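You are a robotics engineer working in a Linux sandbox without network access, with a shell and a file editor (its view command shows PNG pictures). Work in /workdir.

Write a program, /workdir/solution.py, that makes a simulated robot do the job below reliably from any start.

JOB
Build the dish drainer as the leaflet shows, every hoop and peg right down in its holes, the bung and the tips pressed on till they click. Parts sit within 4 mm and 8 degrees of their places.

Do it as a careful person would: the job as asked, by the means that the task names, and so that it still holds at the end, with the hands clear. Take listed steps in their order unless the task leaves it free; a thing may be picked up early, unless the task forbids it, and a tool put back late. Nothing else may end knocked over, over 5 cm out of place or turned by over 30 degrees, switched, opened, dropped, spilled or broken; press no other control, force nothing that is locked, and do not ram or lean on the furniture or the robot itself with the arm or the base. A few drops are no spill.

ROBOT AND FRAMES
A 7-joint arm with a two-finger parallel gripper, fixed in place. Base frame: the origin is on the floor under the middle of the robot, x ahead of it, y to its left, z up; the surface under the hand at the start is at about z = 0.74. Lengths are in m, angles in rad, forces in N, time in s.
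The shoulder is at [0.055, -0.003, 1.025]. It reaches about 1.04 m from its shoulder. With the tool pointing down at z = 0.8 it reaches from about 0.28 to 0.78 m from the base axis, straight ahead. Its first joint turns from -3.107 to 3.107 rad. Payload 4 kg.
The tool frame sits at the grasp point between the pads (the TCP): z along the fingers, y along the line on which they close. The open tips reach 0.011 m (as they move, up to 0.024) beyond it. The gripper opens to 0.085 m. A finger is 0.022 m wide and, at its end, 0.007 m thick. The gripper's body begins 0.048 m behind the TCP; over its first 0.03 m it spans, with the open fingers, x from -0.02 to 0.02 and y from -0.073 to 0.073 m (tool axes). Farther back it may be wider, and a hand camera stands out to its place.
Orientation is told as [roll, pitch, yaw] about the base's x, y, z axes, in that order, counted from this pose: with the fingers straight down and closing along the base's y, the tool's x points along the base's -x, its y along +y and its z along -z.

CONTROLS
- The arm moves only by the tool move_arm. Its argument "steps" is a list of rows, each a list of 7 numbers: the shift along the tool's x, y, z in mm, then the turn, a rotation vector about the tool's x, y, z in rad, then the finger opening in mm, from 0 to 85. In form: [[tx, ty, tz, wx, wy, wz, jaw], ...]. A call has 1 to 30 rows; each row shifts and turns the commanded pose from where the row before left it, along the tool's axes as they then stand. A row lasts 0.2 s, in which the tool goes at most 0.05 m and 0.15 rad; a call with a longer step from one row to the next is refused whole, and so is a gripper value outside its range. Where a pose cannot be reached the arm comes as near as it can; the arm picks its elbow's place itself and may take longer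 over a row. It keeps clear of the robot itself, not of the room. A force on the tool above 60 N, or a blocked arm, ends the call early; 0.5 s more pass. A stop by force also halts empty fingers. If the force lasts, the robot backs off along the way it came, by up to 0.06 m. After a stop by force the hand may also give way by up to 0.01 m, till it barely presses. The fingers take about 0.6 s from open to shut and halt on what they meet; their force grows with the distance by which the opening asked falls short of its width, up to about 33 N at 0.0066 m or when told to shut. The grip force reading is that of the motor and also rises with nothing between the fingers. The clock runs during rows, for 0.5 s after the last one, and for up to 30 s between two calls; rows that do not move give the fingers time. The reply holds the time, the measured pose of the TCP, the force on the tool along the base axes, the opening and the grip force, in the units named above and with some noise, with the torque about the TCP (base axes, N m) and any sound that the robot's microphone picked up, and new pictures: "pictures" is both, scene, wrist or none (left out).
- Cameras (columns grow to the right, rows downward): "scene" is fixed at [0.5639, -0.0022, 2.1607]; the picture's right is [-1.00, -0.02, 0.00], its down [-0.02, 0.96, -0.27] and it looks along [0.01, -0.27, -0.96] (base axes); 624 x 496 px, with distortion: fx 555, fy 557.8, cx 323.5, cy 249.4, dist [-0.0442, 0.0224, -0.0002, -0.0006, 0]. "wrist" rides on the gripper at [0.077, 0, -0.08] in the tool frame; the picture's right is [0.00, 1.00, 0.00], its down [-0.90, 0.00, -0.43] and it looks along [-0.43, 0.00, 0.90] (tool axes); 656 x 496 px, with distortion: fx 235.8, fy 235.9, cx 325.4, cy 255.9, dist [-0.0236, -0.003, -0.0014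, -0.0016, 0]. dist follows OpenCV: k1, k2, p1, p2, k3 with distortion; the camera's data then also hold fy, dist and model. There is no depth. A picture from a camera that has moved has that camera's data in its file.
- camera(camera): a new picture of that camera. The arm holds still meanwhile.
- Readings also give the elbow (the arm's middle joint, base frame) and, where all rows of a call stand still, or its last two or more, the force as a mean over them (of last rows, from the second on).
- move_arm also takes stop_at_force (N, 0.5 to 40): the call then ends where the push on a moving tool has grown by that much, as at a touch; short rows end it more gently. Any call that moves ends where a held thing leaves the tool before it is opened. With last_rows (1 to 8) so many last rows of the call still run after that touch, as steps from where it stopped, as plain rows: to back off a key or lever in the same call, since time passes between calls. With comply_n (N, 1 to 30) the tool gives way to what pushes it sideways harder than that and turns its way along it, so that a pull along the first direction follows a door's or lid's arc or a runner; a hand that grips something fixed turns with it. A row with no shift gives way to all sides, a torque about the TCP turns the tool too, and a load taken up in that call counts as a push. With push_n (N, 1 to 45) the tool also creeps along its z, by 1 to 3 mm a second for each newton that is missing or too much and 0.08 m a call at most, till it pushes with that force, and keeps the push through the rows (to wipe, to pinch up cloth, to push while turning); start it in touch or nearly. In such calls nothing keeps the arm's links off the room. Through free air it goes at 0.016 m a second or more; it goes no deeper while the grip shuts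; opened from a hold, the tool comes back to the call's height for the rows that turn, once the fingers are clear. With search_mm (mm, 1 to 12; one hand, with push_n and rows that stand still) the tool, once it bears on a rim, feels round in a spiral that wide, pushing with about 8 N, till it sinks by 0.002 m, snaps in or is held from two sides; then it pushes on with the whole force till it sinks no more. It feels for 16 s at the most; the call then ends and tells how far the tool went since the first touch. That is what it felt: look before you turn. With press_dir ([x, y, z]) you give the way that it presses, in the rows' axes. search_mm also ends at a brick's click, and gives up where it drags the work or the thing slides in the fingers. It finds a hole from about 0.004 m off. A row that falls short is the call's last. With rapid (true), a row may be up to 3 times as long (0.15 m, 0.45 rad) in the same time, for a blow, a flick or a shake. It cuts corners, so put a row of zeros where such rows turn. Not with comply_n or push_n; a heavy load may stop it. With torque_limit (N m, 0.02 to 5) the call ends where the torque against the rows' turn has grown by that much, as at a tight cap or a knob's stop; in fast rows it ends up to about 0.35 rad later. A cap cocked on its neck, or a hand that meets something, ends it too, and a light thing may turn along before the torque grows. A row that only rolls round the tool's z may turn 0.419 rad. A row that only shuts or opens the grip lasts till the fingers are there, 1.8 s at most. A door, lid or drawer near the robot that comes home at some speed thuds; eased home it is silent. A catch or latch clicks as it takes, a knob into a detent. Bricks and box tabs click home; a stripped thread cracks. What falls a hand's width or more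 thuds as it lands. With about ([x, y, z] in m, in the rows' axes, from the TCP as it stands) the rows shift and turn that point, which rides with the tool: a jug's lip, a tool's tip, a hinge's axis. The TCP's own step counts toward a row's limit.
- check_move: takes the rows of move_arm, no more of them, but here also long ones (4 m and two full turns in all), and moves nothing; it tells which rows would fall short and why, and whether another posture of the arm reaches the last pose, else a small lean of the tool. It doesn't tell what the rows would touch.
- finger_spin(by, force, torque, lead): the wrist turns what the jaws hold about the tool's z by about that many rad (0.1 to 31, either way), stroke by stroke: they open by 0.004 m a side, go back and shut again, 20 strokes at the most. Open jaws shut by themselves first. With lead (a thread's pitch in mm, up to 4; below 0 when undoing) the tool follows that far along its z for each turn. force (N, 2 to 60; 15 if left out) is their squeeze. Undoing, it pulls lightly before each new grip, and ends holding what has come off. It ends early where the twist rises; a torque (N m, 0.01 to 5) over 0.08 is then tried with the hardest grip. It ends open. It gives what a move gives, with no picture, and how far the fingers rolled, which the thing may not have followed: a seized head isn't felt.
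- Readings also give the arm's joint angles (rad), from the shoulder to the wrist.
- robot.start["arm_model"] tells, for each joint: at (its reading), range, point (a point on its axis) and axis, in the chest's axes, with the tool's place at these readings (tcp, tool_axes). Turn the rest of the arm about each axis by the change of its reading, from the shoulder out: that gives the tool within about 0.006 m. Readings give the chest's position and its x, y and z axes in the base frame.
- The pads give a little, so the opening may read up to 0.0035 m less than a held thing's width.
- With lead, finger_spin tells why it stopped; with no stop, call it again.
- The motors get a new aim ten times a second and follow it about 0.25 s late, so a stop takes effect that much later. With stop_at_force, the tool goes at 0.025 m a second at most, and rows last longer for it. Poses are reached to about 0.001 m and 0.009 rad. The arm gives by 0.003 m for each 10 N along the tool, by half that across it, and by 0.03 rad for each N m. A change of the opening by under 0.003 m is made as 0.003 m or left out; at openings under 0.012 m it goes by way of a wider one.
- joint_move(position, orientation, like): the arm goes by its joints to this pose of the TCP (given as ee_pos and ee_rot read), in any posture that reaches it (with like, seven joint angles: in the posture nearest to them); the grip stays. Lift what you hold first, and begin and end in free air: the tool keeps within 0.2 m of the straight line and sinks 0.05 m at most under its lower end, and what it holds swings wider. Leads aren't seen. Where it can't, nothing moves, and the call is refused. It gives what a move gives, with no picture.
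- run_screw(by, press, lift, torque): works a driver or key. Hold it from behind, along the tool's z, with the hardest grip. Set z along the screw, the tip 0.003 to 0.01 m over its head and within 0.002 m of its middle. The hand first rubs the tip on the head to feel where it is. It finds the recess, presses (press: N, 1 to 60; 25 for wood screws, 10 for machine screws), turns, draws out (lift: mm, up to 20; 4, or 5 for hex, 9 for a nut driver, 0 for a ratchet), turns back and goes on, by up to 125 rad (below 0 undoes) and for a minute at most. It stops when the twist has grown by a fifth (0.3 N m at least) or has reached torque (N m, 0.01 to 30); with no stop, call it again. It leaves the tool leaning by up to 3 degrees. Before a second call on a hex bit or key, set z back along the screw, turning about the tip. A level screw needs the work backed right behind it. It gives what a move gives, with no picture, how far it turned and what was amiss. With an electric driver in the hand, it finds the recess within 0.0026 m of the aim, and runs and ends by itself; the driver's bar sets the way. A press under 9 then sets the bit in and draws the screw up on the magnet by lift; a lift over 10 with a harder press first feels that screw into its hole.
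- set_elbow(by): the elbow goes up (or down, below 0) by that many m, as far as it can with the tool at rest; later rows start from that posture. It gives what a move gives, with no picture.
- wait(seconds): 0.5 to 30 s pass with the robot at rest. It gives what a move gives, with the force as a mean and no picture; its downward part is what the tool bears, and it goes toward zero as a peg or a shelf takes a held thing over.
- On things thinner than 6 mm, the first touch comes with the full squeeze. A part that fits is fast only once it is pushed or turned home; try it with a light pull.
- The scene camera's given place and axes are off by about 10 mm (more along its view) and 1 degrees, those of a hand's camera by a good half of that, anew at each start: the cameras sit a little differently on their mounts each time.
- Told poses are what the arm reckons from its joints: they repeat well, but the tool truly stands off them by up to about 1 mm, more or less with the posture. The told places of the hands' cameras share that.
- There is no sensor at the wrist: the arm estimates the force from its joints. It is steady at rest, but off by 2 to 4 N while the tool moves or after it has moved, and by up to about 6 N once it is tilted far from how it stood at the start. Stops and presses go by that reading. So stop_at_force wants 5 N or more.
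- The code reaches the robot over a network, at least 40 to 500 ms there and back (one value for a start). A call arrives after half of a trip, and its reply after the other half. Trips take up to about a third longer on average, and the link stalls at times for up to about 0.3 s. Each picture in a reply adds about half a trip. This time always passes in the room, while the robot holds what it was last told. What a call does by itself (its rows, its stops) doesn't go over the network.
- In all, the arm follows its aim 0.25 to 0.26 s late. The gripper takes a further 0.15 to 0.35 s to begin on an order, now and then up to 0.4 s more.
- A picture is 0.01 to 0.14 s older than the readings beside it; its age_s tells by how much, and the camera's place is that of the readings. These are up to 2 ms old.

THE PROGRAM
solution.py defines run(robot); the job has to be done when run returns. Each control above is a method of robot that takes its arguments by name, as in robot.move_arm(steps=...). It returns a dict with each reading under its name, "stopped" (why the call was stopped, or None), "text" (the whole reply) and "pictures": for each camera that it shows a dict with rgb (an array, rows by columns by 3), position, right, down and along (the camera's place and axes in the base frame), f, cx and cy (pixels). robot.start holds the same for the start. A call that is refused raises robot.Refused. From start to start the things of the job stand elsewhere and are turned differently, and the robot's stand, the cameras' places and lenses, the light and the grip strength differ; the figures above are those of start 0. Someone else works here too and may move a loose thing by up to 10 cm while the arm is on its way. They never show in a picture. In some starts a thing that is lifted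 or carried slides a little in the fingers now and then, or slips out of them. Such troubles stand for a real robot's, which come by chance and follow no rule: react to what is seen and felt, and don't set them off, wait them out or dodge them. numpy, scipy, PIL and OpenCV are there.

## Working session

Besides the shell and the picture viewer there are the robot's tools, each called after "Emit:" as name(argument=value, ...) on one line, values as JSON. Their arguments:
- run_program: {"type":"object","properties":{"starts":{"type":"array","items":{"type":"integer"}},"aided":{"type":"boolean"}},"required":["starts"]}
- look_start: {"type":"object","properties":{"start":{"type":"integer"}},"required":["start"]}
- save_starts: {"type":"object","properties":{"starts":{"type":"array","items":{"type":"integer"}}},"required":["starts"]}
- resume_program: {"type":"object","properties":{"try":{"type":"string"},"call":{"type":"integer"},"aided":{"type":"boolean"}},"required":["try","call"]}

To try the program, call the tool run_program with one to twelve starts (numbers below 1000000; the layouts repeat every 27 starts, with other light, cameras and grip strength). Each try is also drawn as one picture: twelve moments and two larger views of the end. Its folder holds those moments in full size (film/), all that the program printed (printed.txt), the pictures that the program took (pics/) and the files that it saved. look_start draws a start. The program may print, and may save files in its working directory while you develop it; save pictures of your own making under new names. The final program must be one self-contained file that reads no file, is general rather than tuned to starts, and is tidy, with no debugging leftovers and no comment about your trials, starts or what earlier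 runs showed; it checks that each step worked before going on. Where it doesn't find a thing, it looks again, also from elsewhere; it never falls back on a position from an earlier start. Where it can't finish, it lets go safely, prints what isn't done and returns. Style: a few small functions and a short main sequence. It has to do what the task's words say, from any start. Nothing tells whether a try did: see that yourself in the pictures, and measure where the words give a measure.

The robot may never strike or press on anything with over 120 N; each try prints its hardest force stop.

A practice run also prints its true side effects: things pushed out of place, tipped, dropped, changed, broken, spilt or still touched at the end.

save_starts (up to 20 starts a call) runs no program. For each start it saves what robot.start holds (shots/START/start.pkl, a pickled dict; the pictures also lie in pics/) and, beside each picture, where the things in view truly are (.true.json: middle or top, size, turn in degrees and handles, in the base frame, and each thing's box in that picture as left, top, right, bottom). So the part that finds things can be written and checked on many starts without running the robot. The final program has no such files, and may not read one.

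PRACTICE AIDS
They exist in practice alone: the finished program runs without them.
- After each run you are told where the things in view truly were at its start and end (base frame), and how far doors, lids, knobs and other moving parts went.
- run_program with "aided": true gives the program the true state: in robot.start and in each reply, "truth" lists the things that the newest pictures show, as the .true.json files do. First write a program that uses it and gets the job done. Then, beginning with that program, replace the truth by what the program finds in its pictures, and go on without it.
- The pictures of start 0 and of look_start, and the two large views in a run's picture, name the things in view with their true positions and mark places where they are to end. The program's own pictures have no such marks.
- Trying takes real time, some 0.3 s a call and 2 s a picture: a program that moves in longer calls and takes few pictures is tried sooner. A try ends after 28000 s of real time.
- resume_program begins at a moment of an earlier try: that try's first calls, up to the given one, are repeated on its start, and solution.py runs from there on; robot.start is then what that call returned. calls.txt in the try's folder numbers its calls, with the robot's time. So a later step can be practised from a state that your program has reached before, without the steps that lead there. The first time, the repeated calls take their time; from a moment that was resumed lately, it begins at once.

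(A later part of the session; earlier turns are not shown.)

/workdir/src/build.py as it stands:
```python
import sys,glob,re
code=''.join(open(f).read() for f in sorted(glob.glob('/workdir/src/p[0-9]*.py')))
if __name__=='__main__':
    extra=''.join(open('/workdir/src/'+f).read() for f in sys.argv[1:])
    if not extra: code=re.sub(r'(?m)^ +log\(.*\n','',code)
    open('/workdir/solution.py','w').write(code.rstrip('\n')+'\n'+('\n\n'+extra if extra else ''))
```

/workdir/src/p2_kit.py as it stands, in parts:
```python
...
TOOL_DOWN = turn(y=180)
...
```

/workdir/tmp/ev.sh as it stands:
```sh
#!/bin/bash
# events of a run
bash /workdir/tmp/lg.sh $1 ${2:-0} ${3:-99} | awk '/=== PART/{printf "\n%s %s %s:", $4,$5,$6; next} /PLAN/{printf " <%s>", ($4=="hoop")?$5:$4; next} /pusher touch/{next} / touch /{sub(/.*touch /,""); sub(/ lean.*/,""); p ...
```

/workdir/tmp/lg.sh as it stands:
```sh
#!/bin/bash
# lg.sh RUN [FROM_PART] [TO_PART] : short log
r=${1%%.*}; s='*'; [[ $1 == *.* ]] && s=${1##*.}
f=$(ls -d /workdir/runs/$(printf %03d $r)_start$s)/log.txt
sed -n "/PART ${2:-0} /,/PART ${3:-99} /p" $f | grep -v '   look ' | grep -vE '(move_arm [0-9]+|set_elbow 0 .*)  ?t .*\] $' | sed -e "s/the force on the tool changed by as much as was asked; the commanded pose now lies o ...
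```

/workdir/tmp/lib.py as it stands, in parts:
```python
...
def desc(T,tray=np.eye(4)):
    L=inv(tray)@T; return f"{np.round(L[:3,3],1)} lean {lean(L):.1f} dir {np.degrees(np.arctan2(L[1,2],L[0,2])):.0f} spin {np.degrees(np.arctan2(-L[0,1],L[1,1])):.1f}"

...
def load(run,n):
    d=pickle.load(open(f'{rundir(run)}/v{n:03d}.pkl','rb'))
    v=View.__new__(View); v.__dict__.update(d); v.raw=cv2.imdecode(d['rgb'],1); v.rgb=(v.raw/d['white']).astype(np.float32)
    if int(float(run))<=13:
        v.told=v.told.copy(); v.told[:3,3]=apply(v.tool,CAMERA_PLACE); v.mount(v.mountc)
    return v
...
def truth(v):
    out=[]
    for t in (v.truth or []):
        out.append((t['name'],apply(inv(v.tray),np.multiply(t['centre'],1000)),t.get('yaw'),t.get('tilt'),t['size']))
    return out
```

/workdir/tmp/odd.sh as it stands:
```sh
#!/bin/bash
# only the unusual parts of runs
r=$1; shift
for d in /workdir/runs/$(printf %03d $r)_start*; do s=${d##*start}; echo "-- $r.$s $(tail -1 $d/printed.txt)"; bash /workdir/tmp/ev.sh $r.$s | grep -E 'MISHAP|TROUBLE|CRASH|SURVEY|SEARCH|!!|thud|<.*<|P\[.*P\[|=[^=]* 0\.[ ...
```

```bash
cd /workdir/tmp; bash odd.sh 22; W=200 bash lg.sh 22.22 2 3 | cut -c1-200 | head -24; grep -h inspect ../runs/022_start5/log.txt | cut -c1-100
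```

```text
-- 22.10 Not done: bung, cup, divider, tall hoop, plate hoop, plate hoop, plate hoop, plate hoop, plate hoop, plate hoop, peg, peg, peg, peg, tip, tip, tip, tip
0 bung : [59] MISHAP there is no way to grip it [69] MISHAP there is no way to grip it [79] MISHAP there is no way to grip it [79] TROUBLE there is no way to grip it Traceback (most recent call last):
-- 22.13 The drainer is built.
0 bung : <seat35/55> t[0.7 0.1 18.3] p[0.7 0.2 23.8] SEARCH[9. -2. 11.] t[0.8 -0.5 16.2] p[-0.1 -0.1 19.] SEARCH[6.6 -0.5 13.] t[0.4 -0.5 16.5] p[-0.1 0.3 21.3] SEARCH[3.9 -0.1 15.8] [90] MISHAP it does not go in <seat42/30> t[-1.6 0.9 7.5] (snap) P[0.5 0.3 1.2] =[-0.3 0.5 -0.] lean 0.1 0.99
9 plate hoop: <seat10/10> t[0. -0.7 -0.3] =[-3.2 1.6 -0.3] lean 2.6 0.37
-- 22.15 The drainer is built.
0 bung : [44] SURVEY <seat1/0> t[0.5 0.7 6.4] (snap) P[0.8 0.7 -0.5] =[-0.2 0.1 -0.] lean 1.9 0.97
14 tip : <stage55/35> <seat35/55> t[0.7 0.2 4.5] =[3.8 -0.3 0.1] lean 0.5 0.77 (snap) P[-1. -0.4 -5.4]
-- 22.2 The drainer is built.
0 bung : <stage2/0> <seat35/55> t[0.2 -0.5 5.9] =[-0. -0.2 -0.2] lean 2.4 0.81 <seat4/0> t[0.2 0.3 6.3] (snap) P[-0.5 0.2 1.2] =[-0.1 0.2 -0.7] lean 2.4 0.95
3 tall hoop: <seat0/0> t[-0. 1. 0.6] =[-3.3 -0.7 -0.5] lean 1.8 0.22 [175] MISHAP it is not seen in its seat <seat2/0> [179] MISHAP it is no longer there <seat2/0> t[1. 1.5 17.7] p[0.9 -0.6 0.] =[0.8 -0.6 -0.4] lean 0.7 0.82
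-- 22.22 Not done: divider, tall hoop, plate hoop, plate hoop, plate hoop, plate hoop, plate hoop, plate hoop, peg, peg, peg, peg, tip, tip, tip, tip
0 bung : [45] SURVEY <stage26/0> <seat35/55> t[2.3 0.9 14.7] p[0.2 -0.3 19.] SEARCH[-4.5 0.4 7.3] =[-0.7 1.3 0.1] lean 1.9 0.77 <seat13/10> t[-0.3 0.6 7.6] (snap) P[-0.3 -0.3 1.5] =[-1.2 0.4 0.5] lean 1.0 0.95
1 cup : <stage30/30> <seat10/10> t[-0.2 -0.8 1.2] =[-0. -2.1 1.7] lean 0.6 0.92
2 divider : <seat30/30> t[0.5 -1. 82.4] p[0.4 0.3 83.2] SEARCH[-0.2 -1. 82.6] t[0.1 0.3 81.3] p[-0.1 0.4 82.3] SEARCH[3. -1.2 81.] t[0.1 0.7 80.6] p[-0.1 0.7 84.5] SEARCH[-2. 3.3 79.1] [237] MISHAP it does not go in <seat30/30> [241] MISHAP it is no longer there <seat30/30> [245] MISHAP it is no longer there [245] TROUBLE it is no longer there Traceback (most recent call last):
-- 22.5 The drainer is built.
0 bung : <seat34/55> t[0.5 0. 6.8] =[-0.4 -0.2 0.4] lean 2.5 0.87 <seat12/10> t[-0. 0.1 10.6] p[-0.8 -0.2 6.7] (snap) P[-0.7 0. 1.1] =[-0.3 -0.3 -0.] lean 1.0 0.97
1 cup : <stage29/30> <seat10/10> t[0.3 -0.9 0.7] =[0.3 -1.2 1.2] lean 0.5 0.87
5 plate hoop: <seat0/0> t[-0.3 -0.4 0.5] =[-0.1 -0.2 -0.3] lean 0.7 0.33
6 plate hoop: <seat0/0> t[-0.3 -0.2 0.5] =[-1.3 -2.2 -0.3] lean 1.0 0.29 [229] MISHAP it is not seen in its seat <seat1/0> t[-0.2 -1.4 -0.4] =[-1.2 -0.4 -0.4] lean 1.0 0.82
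[195] === PART 2 divider
[195] PLAN divider seat30/30 w 8 opening 22 spot [ 0.   0.  17.1] pick [345.   37.4  93.8] lean 30.0 dir -90 spin -90.0 | put [115.   53.4 100.8] lean 30.0 dir -90 spin -90.0 0.0s
[198] fit divider [347.9  44.  -20. ] lean 0.2 dir -73 spin -179.8 [47] moved [-3.6 -0.5  0. ] [-0.1 -0.2  0.2] support 0.3
[200]    move_arm 8 {saf: 9} t 483.4 [348.2  35.6  92.9] F [-1.9, 1.4, 2.3] w 22.0 
[202]    move_arm 13 {saf: 15} t 488.1 [348.6  35.  143.5] F [-2.2, 0.3, -0.1] w 7.9 
[205] fit divider carried [48] moved [0.1 0.5 0. ] [0.7 0.1 0.4] support 0.31
[205] fit divider carried [48] moved [1.3 0.6 2.7] [0.5 3.4 0.3] support 0.56
[205] fit cup [114.2  63.5 -16.8] lean 0.2 dir 25 spin 179.6 [48] moved [ 1.5 -0.7  0.2] [ 0.2 -0.1 -0.4] support 0.52
[207]    move_arm 30 {saf: 8} t 496.3 [113.5  54.7 184.8] F [-1.9, 1.0, 2.0] w 7.9 ["stopped in row 9: FORCE"]
[207] touch [ 0.5 -1.  82.4] lean 0.2 dir 124 spin 0.0
[208]    move_arm 10 {'push_n': 10} t 498.9 [113.6  54.7 184.6] F [-2.4, 2.6, 10.6] w 7.9 
[209]    move_arm 7 {'push_n': 1} t 500.9 [113.6  53.6 185.6] F [-2.1, 1.6, 1.3] w 7.9 
[209] pressed [ 0.4  0.3 83.2] lean 0.2 dir 148 spin 0.0
[210]    move_arm 10 {'push_n': 10, 'search_mm': 3} t 518.2 [113.9  55.8 183.6] F [-1.2, 0.1, 10.0] w 7.9 ['the tool went since the first touch: [0.0013, -0.0015, -0.0013]']
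[211]    move_arm 7 {'push_n': 1} t 520.2 [114.1  54.7 185. ] F [-0.6, 0.3, 1.8] w 7.9 
[211] searched [-0.2 -1.  82.6] lean 0.2 dir 112 spin -0.1
[212]    move_arm 4 {saf: 15} t 521.6 [114.3  54.4 200.9] F [-2.5, 1.1, 1.3] w 7.9 
[215] fit divider carried [49] moved [0.  0.1 0. ] [-0.7 -0.2  0. ] support 0.54
[215] fit divider carried [49] moved [0.8 0.1 0.6] [-0.5 -5.3  0.1] support 0.59
[215] fit cup [115.3  64.4 -16.7] lean 0.5 dir 46 spin -179.0 [49] moved [-0.  -1.6  0.1] [0.3 0.1 1.4] support 0.45
[217]    move_arm 30 {saf: 8} t 528.2 [115.5  55.5 183.9] F [-1.5, 1.1, 2.4] w 7.9 ["stopped in row 10: FORCE"]
[217] touch [ 0.1  0.3 81.3] lean 0.3 dir -113 spin -0.2
[218]    move_arm 10 {'push_n': 10} t 530.7 [115.5  55.7 183.8] F [-2.0, 1.9, 10.2] w 7.9 
[219]    move_arm 7 {'push_n': 1} t 532.7 [115.7  55.3 184.9] F [-0.9, 0.6, 1.3] w 7.9 
[491] inspect bung [-0.3  0.7  1.1] lean 0.8 dir -128 spin -0.3 0.92
[491] inspect cup [-1.1  2.1 -0.1] lean 1.7 dir -78 spin -0.8 0.78
[491] inspect divider [ 0.1 -0.5 -1.2] lean 0.4 dir 122 spin 0.5 0.7
[491] inspect tall hoop [ 0.9  1.5 -0.7] lean 0.2 dir -107 spin -0.6 0.77
[491] inspect plate hoop [-0.6  0.3 -0.8] lean 0.2 dir -69 spin -0.6 0.78
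[491] inspect plate hoop [-0.5 -0.1 -0.8] lean 0.3 dir -104 spin -0.3 0.81
[491] inspect plate hoop [-1.4  0.1 -0.7] lean 0.5 dir -37 spin -0.1 0.76
[491] inspect plate hoop [-1.   0.4 -1.1] lean 0.4 dir -69 spin 0.1 0.81
[491] inspect plate hoop [-1.1  0.2 -1.2] lean 0.3 dir -66 spin -0.2 0.79
[491] inspect plate hoop [-1.1 -0.3 -1.5] lean 0.1 dir -173 spin -0.0 0.74
[491] inspect peg [-0.5  0.4  0. ] lean 0.2 dir -38 spin -0.9 0.86
[491] inspect peg [-0.1  0.2  0. ] lean 0.4 dir -21 spin 0.7 0.88
[491] inspect peg [-0.6  1.1  0. ] lean 0.7 dir -55 spin -1.0 0.92
[491] inspect peg [ 0.2  0.1 -0.1] lean 0.2 dir -32 spin -1.2 0.77
[491] inspect tip [0.2 0.3 0.3] lean 1.8 dir -140 spin -0.5 0.89
[491] inspect tip [ 0.6 -0.3  0.3] lean 0.8 dir 52 spin 0.4 0.92
[491] inspect tip [0.3 0.2 0.5] lean 0.2 dir -143 spin -0.5 0.92
[491] inspect tip [ 0.4 -0.2  0.3] lean 0.7 dir 128 spin -0.4 0.94
```

```bash
cd /workdir/tmp; W=200 bash lg.sh 22.22 2 3 | cut -c1-200 | sed -n 36,52p; python3 ov.py 22.22 47-50 ; python3 - <<'EOF'
from lib import *
for n in (47,48,49,50):
    v=load('22.22',n); print(desc(v.tool@TOOL_DOWN,v.tray),[t[:4] for t in truth(v) if 'cup' in t[0]])
EOF
```

```text
[229]    move_arm 7 {'push_n': 1} t 564.6 [114.1  55.5 187.1] F [-2.1, -0.4, 2.7] w 7.9 
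[229] pressed [-0.1  0.7 84.5] lean 0.3 dir -80 spin 0.1
[230]    move_arm 10 {'push_n': 10, 'search_mm': 3} t 582.0 [115.1  54.2 180.5] F [1.1, 1.1, 9.2] w 7.9 ['the tool went since the first touch: [-0.0022, 0.0004, -0.0024]']
[231]    move_arm 7 {'push_n': 1} t 584.0 [116.4  52.8 181.7] F [1.3, 0.6, 1.3] w 7.9 
[231] searched [-2.   3.3 79.1] lean 0.3 dir -148 spin -0.7
[232]    move_arm 5 {saf: 15} t 585.7 [116.3  53.1 201.1] F [-0.7, 0.6, 0.2] w 7.9 
[234]    move_arm 12 {saf: 8} t 592.1 [347.   34.3 112. ] F [-1.2, -0.8, 2.3] w 7.9 ["stopped in row 12: FORCE"]
[235]    move_arm 23 {saf: 5} t 594.0 [346.9  34.4 112. ] F [-1.1, -1.1, 2.7] w 7.9 ["stopped in row 6: FORCE"]
[237]    move_arm 4 {saf: 15} t 597.0 [347.6  19.3 140.8] F [-1.1, -1.4, 2.8] w 15.8 
[237] MISHAP it does not go in
[237] PLAN divider seat30/30 w 8 opening 22 spot [ 0.   0.  17.1] pick [347.5  35.7 110.7] lean 30.4 dir -90 spin -89.8 | put [114.6  57.  101.2] lean 30.0 dir -89 spin -89.0 0.0s
[240] fit divider [347.6  45.1  -3.1] lean 0.4 dir -102 spin -179.8 [51] moved [0. 0. 0.] [-0.  0.  0.] support 0.0
[241]    move_arm 5 {saf: 15} t 602.7 [348.    3.7 165.9] F [-1.5, 1.3, 1.5] w 22.0 
[241] MISHAP it is no longer there
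[241] PLAN divider seat30/30 w 8 opening 22 spot [ 0.   0.  17.1] pick [347.5  35.7 110.7] lean 30.4 dir -90 spin -89.8 | put [114.6  57.  101.2] lean 30.0 dir -89 spin -89.0 0.0s
[244] fit divider [347.6  45.1  -3.1] lean 0.4 dir -102 spin -179.8 [52] moved [0. 0. 0.] [-0.  0.  0.] support 0.0
[245]    move_arm 5 {saf: 15} t 607.6 [347.    3.2 166.1] F [-2.4, -0.3, 2.5] w 22.0 
[345.1  21.8 120.8] lean 29.8 dir -89 spin -89.9 [('cutlery cup', array([114.75,  61.75,  27.84]), -135.0, 0), ('cup divider', array([348.14,  45.44,  32.84]), -135.0, 3)]
[137.1  53.9 197.6] lean 29.9 dir -90 spin -89.9 [('cutlery cup', array([114.75,  61.75,  27.84]), -135.0, 0), ('cup divider', array([136.66,  63.94, 137.84]), -135.0, 1)]
[135.6  53.8 200.4] lean 26.4 dir -91 spin -90.3 [('cutlery cup', array([116.16,  61.76,  27.84]), -135.0, 0), ('cup divider', array([136.68,  58.28, 140.84]), -136.0, 6)]
[137.4  55.9 200. ] lean 26.6 dir -88 spin -88.7 [('cutlery cup', array([114.75,  61.75,  27.84]), -135.0, 0), ('cup divider', array([137.38,  58.99, 140.84]), -134.0, 8)]
```

View /workdir/tmp/a.png

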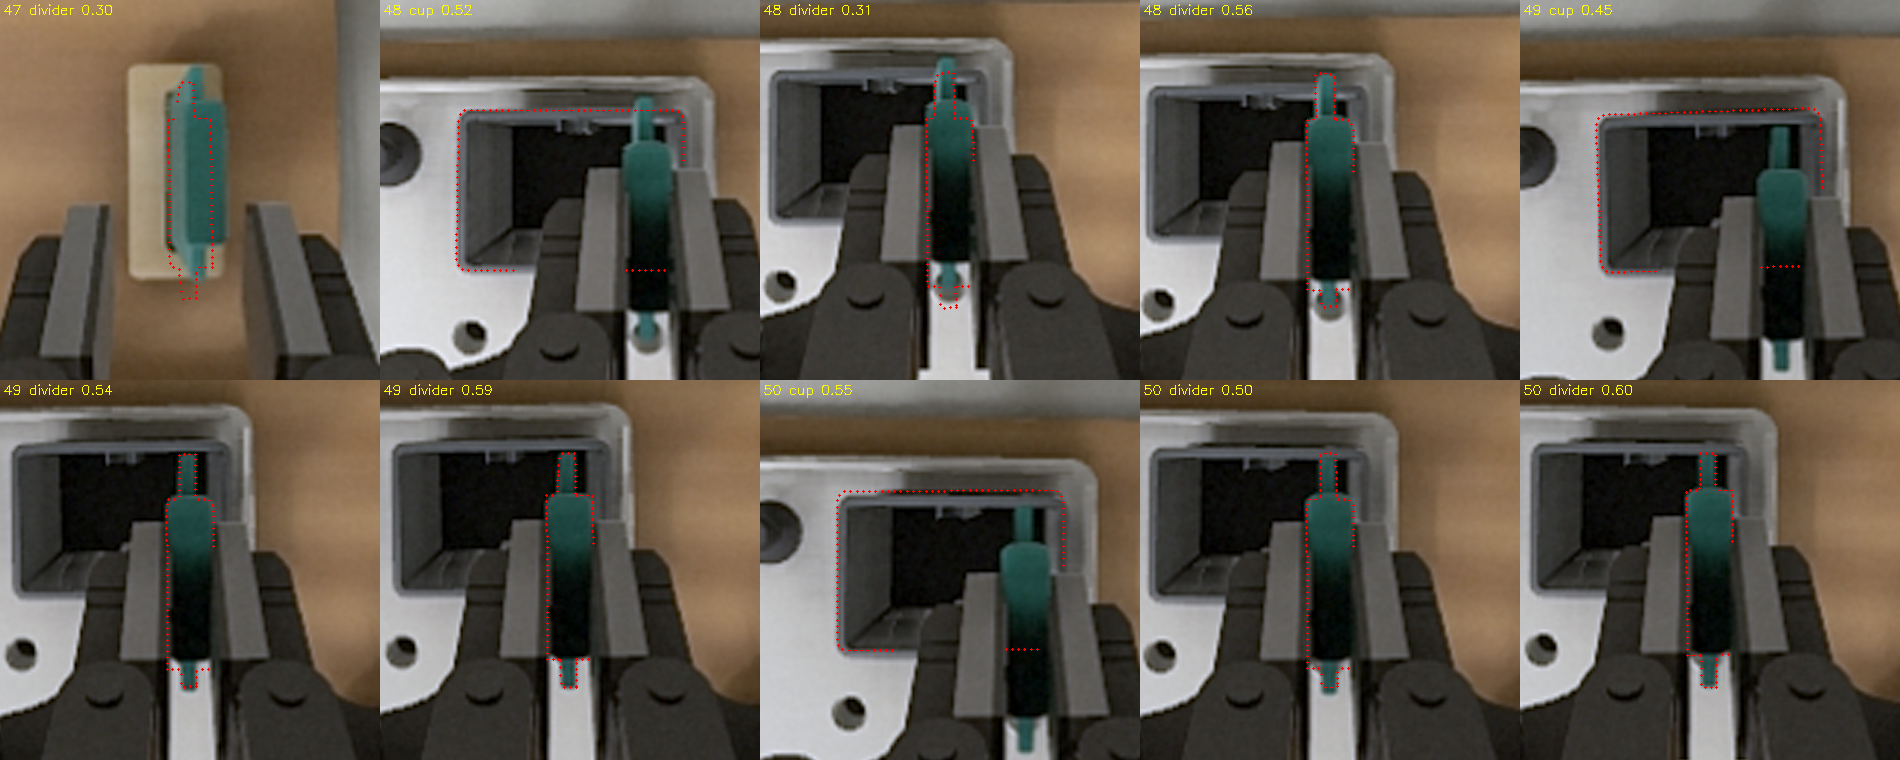

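```bash
cd /workdir/tmp; W=180 bash lg.sh 22.13 0 1 | cut -c1-180 | sed -n 2,22p; python3 ov.py 22.13 15-18 bung;  W=180 bash lg.sh 22.10 0 1 | grep identify | head -2
```

```text
[46] identify bung [  88.  -144.    -4.5] [12, 13, 14] -> [  70.7 -136.8  -10.1] lean 89.5 dir -18 spin -18.0 0.76 5.2s
[46] PLAN bung seat35/55 w 16 opening 30 spot [ 0.  0. 19.] pick [ 112.3 -150.6    5.9] lean 34.5 dir -19 spin 162.0 | put [16.5 64.2 25.9] lean 55.0 dir -150 spin -150.0 1.5s
[50] fit bung [  68.6 -136.5  -10.8] lean 89.7 dir -18 spin 162.1 [15] moved [ 1.7  1.2 -0.7] [ 0.  -0.2  0. ] support 0.8
[52]    move_arm 9 {saf: 9} t 118.5 [ 109.4 -150.2    5.1] F [-0.1, -0.5, 1.7] w 30.5 
[54]    move_arm 7 {saf: 15} t 122.0 [ 110.1 -150.2   29.5] F [0.8, -1.0, -0.3] w 14.8 
[57] fit bung carried [16] moved [-2.3 -0.1 -0. ] [0.2 1.  0.1] support 0.83
[57] fit bung carried [16] moved [-3.9 -0.1  2. ] [0.4 0.4 0.1] support 0.92
[57] seat error [-0. -0.] 3 0.1
[59]    move_arm 11 {saf: 8} t 131.8 [17.3 64.4 45.5] F [-2.0, 1.8, 4.8] w 15.1 ["stopped in row 7: FORCE"]
[59] touch [ 0.7  0.1 18.3] lean 0.1 dir -47 spin 0.2
[60]    move_arm 10 {'push_n': 10} t 134.4 [16.9 64.3 45.1] F [-2.7, 3.5, 10.5] w 15.1 
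[61]    move_arm 7 {'push_n': 1} t 136.4 [17.3 64.3 51. ] F [-2.5, 0.8, 2.0] w 15.1 
[61] pressed [ 0.7  0.2 23.8] lean 0.2 dir -7 spin 0.1
[62]    move_arm 10 {'push_n': 10, 'search_mm': 3} t 152.6 [ 8.4 62.  35.4] F [-3.2, 1.4, 3.1] w 15.1 ['the tool went since the first touch: [0.0046, 0.0079, -0.0096]', 'stopped in
[63]    move_arm 7 {'push_n': 1} t 154.5 [ 8.2 62.6 38. ] F [-3.0, 0.9, 2.2] w 15.1 
[63] searched [ 9. -2. 11.] lean 0.9 dir -40 spin -1.4
[64]    move_arm 5 {saf: 15} t 156.1 [ 8.7 62.7 56.6] F [-2.8, -0.7, 1.2] w 15.1 
[65]    set_elbow 0 {'by': 0.15} t 157.9 [ 8.6 63.  56.9] F [-2.0, -0.3, 3.1] w 15.1 ['out of reach, approached as far as the arm can: row 1']
[68] fit bung carried [17] moved [3.  0.1 1.2] [-0.3  2.4 -0.1] support 0.7
[68] fit bung carried [17] moved [1.8 0.2 3.6] [-1.1  1.3 -0.2] support 0.87
[68] seat error [ 0.1 -0.1] 2 0.1
[59] identify bung [  88.  -160.    -4.5] [16, 17, 18] -> [  73.4 -158.6  -10.1] lean 89.8 dir -9 spin -8.7 0.79 1.7s
[69] identify bung [  88.  -160.    -4.5] [19, 20, 21] -> [  73.3 -158.6   -9.9] lean 89.6 dir -9 spin -8.9 0.8 2.3s
```

View /workdir/tmp/a.png

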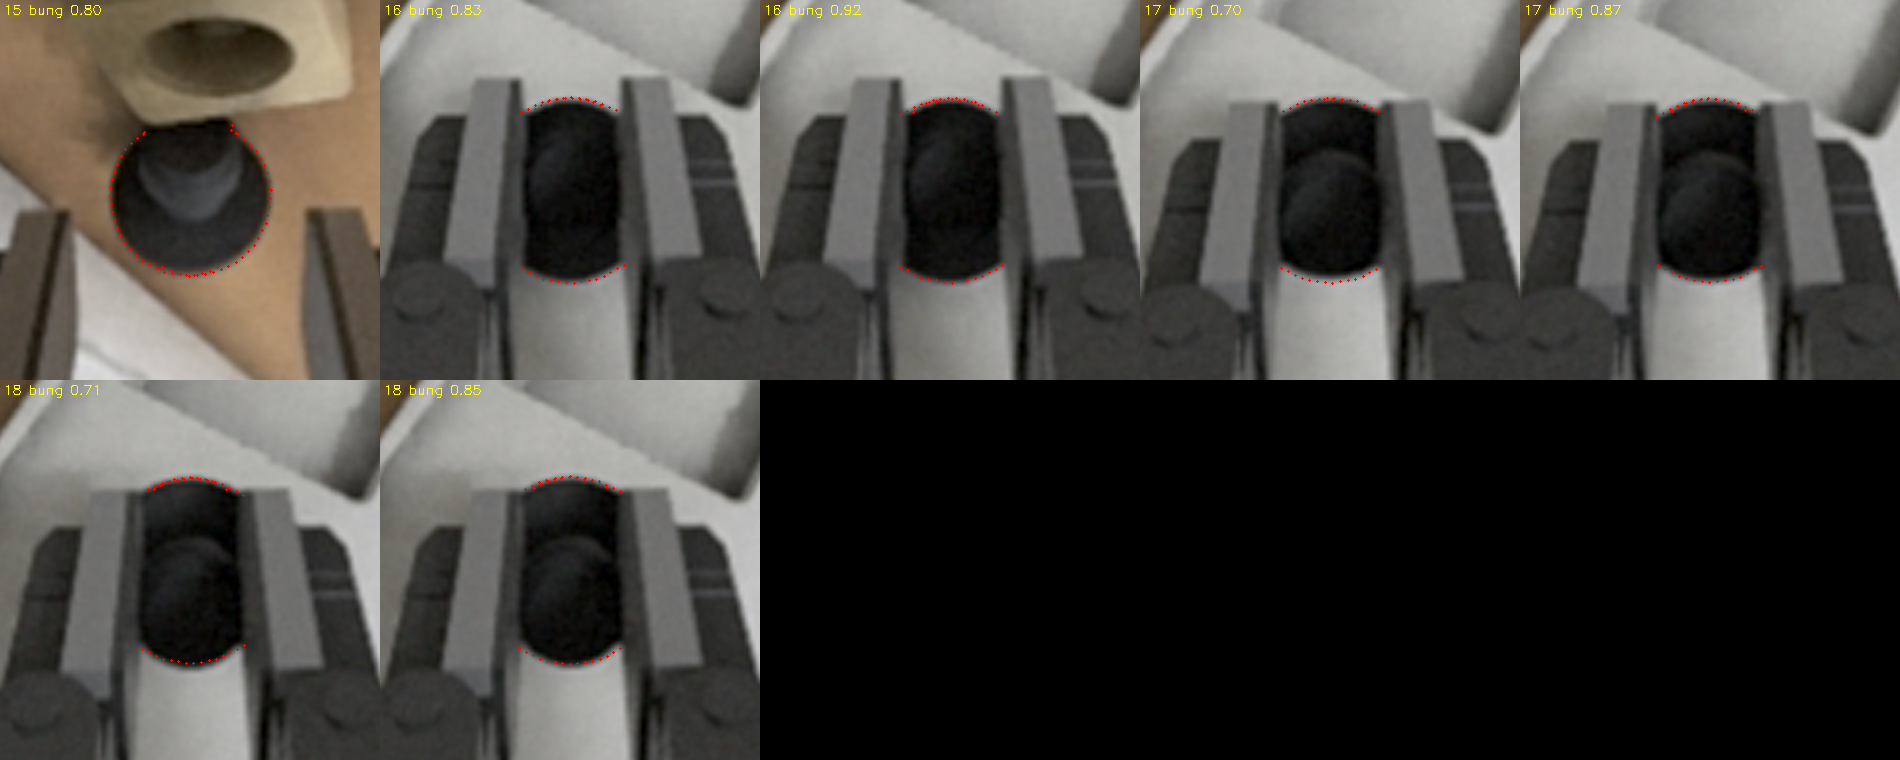

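```bash
cd /workdir && wc -l src/*.py && cat src/p1_geometry.py src/p2_kit.py
```

```text
    6 src/build.py
   71 src/dev_base.py
   36 src/dev_run.py
   10 src/dev_survey.py
   89 src/p1_geometry.py
  146 src/p2_kit.py
  124 src/p3_camera.py
  136 src/p4_fit.py
  117 src/p5_hand.py
  109 src/p6_plan.py
  131 src/p7_bench.py
  234 src/p8_handle.py
   23 src/p9_run.py
 1232 total
"""Builds the dish drainer. Lengths are in mm; a pose is a 4 x 4 matrix in the base frame."""
import copy
import itertools

import cv2
import numpy as np
from scipy.optimize import least_squares
from scipy.spatial.transform import Rotation

inv, norm, rad = np.linalg.inv, np.linalg.norm, np.radians


class Trouble(Exception):
    """A step did not work out."""


# ---------------------------------------------------------------- geometry

def pose(place=(0, 0, 0), rotvec=(0, 0, 0)):
    matrix = np.eye(4)
    matrix[:3, :3] = cv2.Rodrigues(np.array(rotvec, float))[0]
    matrix[:3, 3] = place
    return matrix


def shift(x=0, y=0, z=0):
    return pose((x, y, z))


def turn(x=0, y=0, z=0):
    """A rotation vector in degrees, as a pose."""
    return pose(rotvec=rad([x, y, z]))


def apply(matrix, points):
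    return np.asarray(points, float) @ matrix[:3, :3].T + matrix[:3, 3]


def rotvec(matrix):
    return Rotation.from_matrix(matrix[:3, :3]).as_rotvec()


def lean(matrix):
    """The angle of a pose's z axis from the upright, in degrees."""
    return np.degrees(np.arccos(np.clip(matrix[2, 2], -1, 1)))


def lying(matrix):
    return 45 < lean(matrix) < 165


def between(a, b, spacing):
    return np.linspace(a, b, int(norm(np.subtract(b, a)) / spacing) + 2)


def lathe(*profile):
    """Surface points of a convex solid of revolution, from its (radius, height) profile."""
    rings = np.vstack([between(a, b, 4) for a, b in zip(profile, profile[1:])])
    angles = np.linspace(0, 2 * np.pi, 20, endpoint=False)
    return np.array([(r * np.cos(a), r * np.sin(a), z) for r, z in rings for a in angles])


def rod(a, b, radius):
    along = np.subtract(b, a)
    slope = pose(a, (0, np.arctan2(along[0], along[2]), 0))
    return apply(slope, lathe((radius, 0), (radius, norm(along))))


def block(low, high, spacing=6):
    """Surface points of a box."""
    grid = np.stack(np.meshgrid(*[between(a, b, spacing) for a, b in zip(low, high)]), -1)
    return grid[(np.isclose(grid, low) | np.isclose(grid, high)).any(-1)]


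def corners(boxes):
    """All the corners of some (low, high) boxes."""
    return boxes[:, list(itertools.product((0, 1), repeat=3)), range(3)].reshape(-1, 3)


def box_gap(boxes, points):
    """How far the points keep outside the boxes; negative where one is inside."""
    if not len(points):
        return np.inf
    gaps = np.full((len(boxes), len(points)), -np.inf)
    for axis in range(3):
        along = points[:, axis]
        gaps = np.maximum(gaps, np.maximum(boxes[:, 0, axis, None] - along, along - boxes[:, 1, axis, None]))
    return gaps.min()


# ---------------------------------------------------------------- the kit
# The tray's frame: origin in the middle of its top, x along it to the right, y away from the robot.

TRAY_HEIGHT = 774
BOARD, TABLE = -24, -34
HOLES = np.array([(30, 72, 22), (-135, 72, 10), (-5, 72, 10)]
                 + [(-145 + 30 * i, y, 10) for y in (15, -75) for i in range(6)]
                 + [(x, y, 16) for y in (-5, -75) for x in (65, 140)], float)  # x, y, diameter
FIXTURES = np.array([
    [(-900, -265, -80), (570, 500, TABLE)], [(-400, -228, -80), (400, 124, BOARD)],
    [(-170, -105, -80), (170, 105, 0)],  # tray, then its four rims
    [(-170, -105, -80), (170, -100, 4)], [(-170, 100, -80), (170, 105, 4)],
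    [(-170, -105, -80), (-165, 105, 4)], [(165, -105, -80), (170, 105, 4)],
    [(-369, 24, -80), (-211, 48, 21)], [(-388, -146, -80), (-196, -32, 17)],  # hoop racks
    [(203, -69, -80), (381, -39, 16)], [(333, 13, -80), (359, 79, 4)],  # peg and divider racks
    [(115, -175, -80), (145, -145, -8)],  # bung holder
    [(660, -600, -80), (900, 500, 900)],  # wall
], float)
LEAFLET = shift(0, 115, TABLE) @ turn(x=-30), np.array([[(-330, 0, 0), (270, 1, 300)]])  # its frame and box
TOOL_DOWN = turn(y=180)
CAMERA_PLACE = (77, 0, -80)  # in the tool's frame


def finger_reach(opening):
    """How far the fingertips stand beyond the TCP."""
    return 11 + 0.93 * (np.sqrt(57.2 ** 2 - (opening / 2 - 4.9) ** 2) - 43.1)


def hand_boxes(opening):
    """The hand as boxes in the tool's frame: the fingers tightly, the rest with a margin."""
    half, tip = opening / 2, finger_reach(opening)
    finger = [(11, half, half + 7.5, tip - 38, tip), (11, half, half + 14.5, tip - 45, tip - 7),
              (20, half, half + 35, tip - 62, tip - 39), (20, half / 2, min(half + 50, 77), tip - 82, tip - 62)]
    boxes = [[(-x, y0, z0), (x, y1, z1)] for x, y0, y1, z0, z1 in finger]
    boxes += [[(-x, -y1, z0), (x, -y0, z1)] for x, y0, y1, z0, z1 in finger]
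    boxes += [[(-22, -30, -90), (22, 30, -46)], [(-22, -75, -95), (22, 75, -56)], [(-40, -42, -110), (40, 42, -62)],
              [(-66, -26, -126), (-30, 26, -76)], [(-50, -50, -340), (50, 50, -98)],
              [(40, -20, -128), (109, 20, -66)], [(40, -50, -175), (90, 50, -120)]]
    return np.array(boxes, float)


class Grip:
    """A way to hold a part at `point`, which then lies `side` off the pads' middle and `depth` in from the tips."""

    def __init__(self, point, width, attitude, side, depth):
        self.width, self.spot = width, (side, 0, finger_reach(width) - depth)
        self.tool = shift(*point) @ attitude @ TOOL_DOWN @ inv(shift(*self.spot))  # in the part's frame
        self.cost = max(0, 8 - min(depth, 11 - abs(side))) / 2 + abs(side) / 20


def grips(point, width, pitches, spots, rolls=(0,), spin=0):
    return [Grip(point, width, turn(z=spin) @ turn(x=roll) @ turn(y=pitch), *spot)
            for pitch, roll, spot in itertools.product(pitches, rolls, spots)]


class Kind:
    """A kind of part: convex pieces in a frame with the origin at its foot and z up as it is fitted.

    It slides `entry` into its seat, the last `snap` of that with a click, and looks alike at all its `spins`.
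    """

    def __init__(self, name, pieces, paint, holds, entry, rests=(), spins=(0, 180), snap=0):
        self.name, self.pieces, self.paint, self.entry, self.snap = name, pieces, paint, entry, snap
        self.spins = [turn(z=spin) for spin in spins]
        self.points = np.vstack(pieces)
        self.boxes = np.array([(piece.min(0), piece.max(0)) for piece in pieces])
        self.middle = np.array([0, 0, self.points[:, 2].max() / 2])
        self.grips = [g for g in holds if box_gap(hand_boxes(g.width + 3), apply(inv(g.tool), self.points)) > 0.9]
        self.pushers = grips(2 * self.middle, 0, range(-20, 21, 5), [(0, 0)])
        self.rests = [self.resting(rest) for rest in rests]

    def resting(self, attitude):
        """The pose with this attitude on the plane z = 0, with the middle over the origin."""
        centred = attitude @ shift(*-self.middle)
        return shift(z=-apply(centred, self.points)[:, 2].min()) @ centred

    def headings(self, rest, step):
        """The turns about the upright that make a difference to a resting pose."""
        return range(0, 1 if len(self.spins) > 2 and not lying(rest) else 360, step)


def hoop(name, span, height):
    bend = [(span - 20 + 20 * np.cos(a), 0, height - 23 + 20 * np.sin(a)) for a in rad([0, 30, 60, 90])]
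    side = [(span, 0, 0)] + bend
    path = side + [(-x, y, z) for x, y, z in side[::-1]]
    holds = grips((0, 0, height - 3), 6, range(-30, 31, 15), DEEP, rolls=range(-40, 41, 10))
    return Kind(name, [rod(a, b, 3) for a, b in zip(path, path[1:])], None, holds, entry=17)


def teal(red, green, blue):
    return np.clip((green - red) / (green + 0.08) / 0.2 - 0.5, 0, 1)


def dark(red, green, blue):
    dim = np.clip((0.42 - green + 3 * np.maximum(blue - red, 0)) / 0.12, 0, 1)
    return dim * np.clip((blue + 0.03) / (red + 0.03) / 0.15 - 4.6, 0, 1) * (1 - teal(red, green, blue))


TEAL, DARK = (teal, (-1, 1, 0)), (dark, (-1, -0.2, 0.2))  # a test of the colour; how it changes at an edge
ROUND, SLANTS = range(0, 360, 15), list(range(-30, 31, 10))
STEEP, ACROSS, INVERTED = ([sign * pitch for pitch in pitches for sign in (1, -1)]
                           for pitches in ((35, 45, 55), (75, 90, 105), (125, 135, 145, 165, 180)))
DEEP = [(0, 12)]
SHALLOW = [(side * (11 - depth), depth) for depth in (3, 4, 5, 7) for side in (-1, 0, 1)] + [(0, 10)]

TALL_HOOP, PLATE_HOOP = hoop('tall hoop', 65, 144), hoop('plate hoop', 45, 99)
PEG = Kind('peg', [lathe((5, 0), (6, 1), (6, 108)), lathe((4, 108), (4, 119), (3, 120))], None,
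           grips((0, 0, 98), 12, SLANTS, DEEP), entry=17, spins=ROUND)
DIVIDER = Kind('divider', [block((-1.5, -23, 0), (1.5, 23, 88)), block((-4, -14, 88), (4, 14, 106))], TEAL,
               grips((0, 0, 99), 8, range(-40, 41, 5), [(0, 10), (0, 7), (0, 4)], spin=90), entry=86)
CUP = Kind('cup', [np.vstack([lathe((3, 0), (3, 90))[::2] + (x, y, 0) for x in (-34, 34) for y in (-23, 23)]
                             + [block((-34, -26, 0), (34, 26, 90), 9), block((-37, -23, 0), (37, 23, 90), 9)])], DARK,
           grips((0, 0, 76), 54, SLANTS + STEEP, DEEP) + grips((0, 0, 76), 76, SLANTS + STEEP, DEEP, spin=90),
           entry=17, rests=[turn()])
BUNG = Kind('bung', [lathe((8, 0), (9, 1), (9, 16)), lathe((14, 16), (14, 20)), lathe((6, 20), (6, 28)),
                     lathe((6, 27), (8, 30), (8, 37), (6, 39))], DARK,
            grips((0, 0, 33), 16, SLANTS + STEEP + ACROSS, SHALLOW) + grips((0, 0, 6), 18, ACROSS, SHALLOW)
            + grips((0, 0, 18), 28, ACROSS, [(0, 7)]) + grips((0, 0, 19.5), 39, [0], [(0, 6)], rolls=(90, -90)),
            entry=18, snap=6, rests=[turn(), turn(y=90), turn(y=72), turn(y=108)], spins=ROUND)
TIP = Kind('tip', [lathe((8.8, 0), (8.8, 13), (8.2, 16), (6.5, 18.5), (4, 20.2), (1, 20.8))], TEAL,
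           grips((0, 0, 8), 18, SLANTS + STEEP + ACROSS + INVERTED, SHALLOW),
           entry=10, snap=5, rests=[turn(), turn(y=90), turn(y=135), turn(y=180)], spins=ROUND)


class Part:
    """One part. It belongs at `seat` on the part `base`, or else on the tray, and is packed at `rack`."""

    def __init__(self, kind, seat, rack=None, base=None):
        self.kind, self.seat, self.rack, self.base = kind, seat, rack, base
        self.pose, self.done, self.set_downs = None, False, []

    def points(self):
        return apply(self.pose, self.kind.points)


def leaflet_steps():
    """The parts in the leaflet's order; among equals, so that none is carried over another."""
    cup = Part(CUP, shift(115, 62, -17))
    hoops = [Part(PLATE_HOOP, shift(5 - 30 * i, -30, -17) @ turn(z=90), shift(-212 - 32 * i, -89, -20) @ turn(z=90))
             for i in range(6)]
    pegs = [Part(PEG, shift(x, y, -17), shift(223 + 46 * i, -54, -20))
            for i, (x, y) in enumerate([(65, -5), (65, -75), (140, -5), (140, -75)])]
    return [Part(BUNG, shift(30, 72, -18)), cup, Part(DIVIDER, shift(z=4), shift(345, 46, -20), cup),
            Part(TALL_HOOP, shift(-70, 72, -17), shift(-290, 36, -20)), *hoops, *pegs,
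            *[Part(TIP, shift(z=110), base=peg) for peg in pegs]]
```

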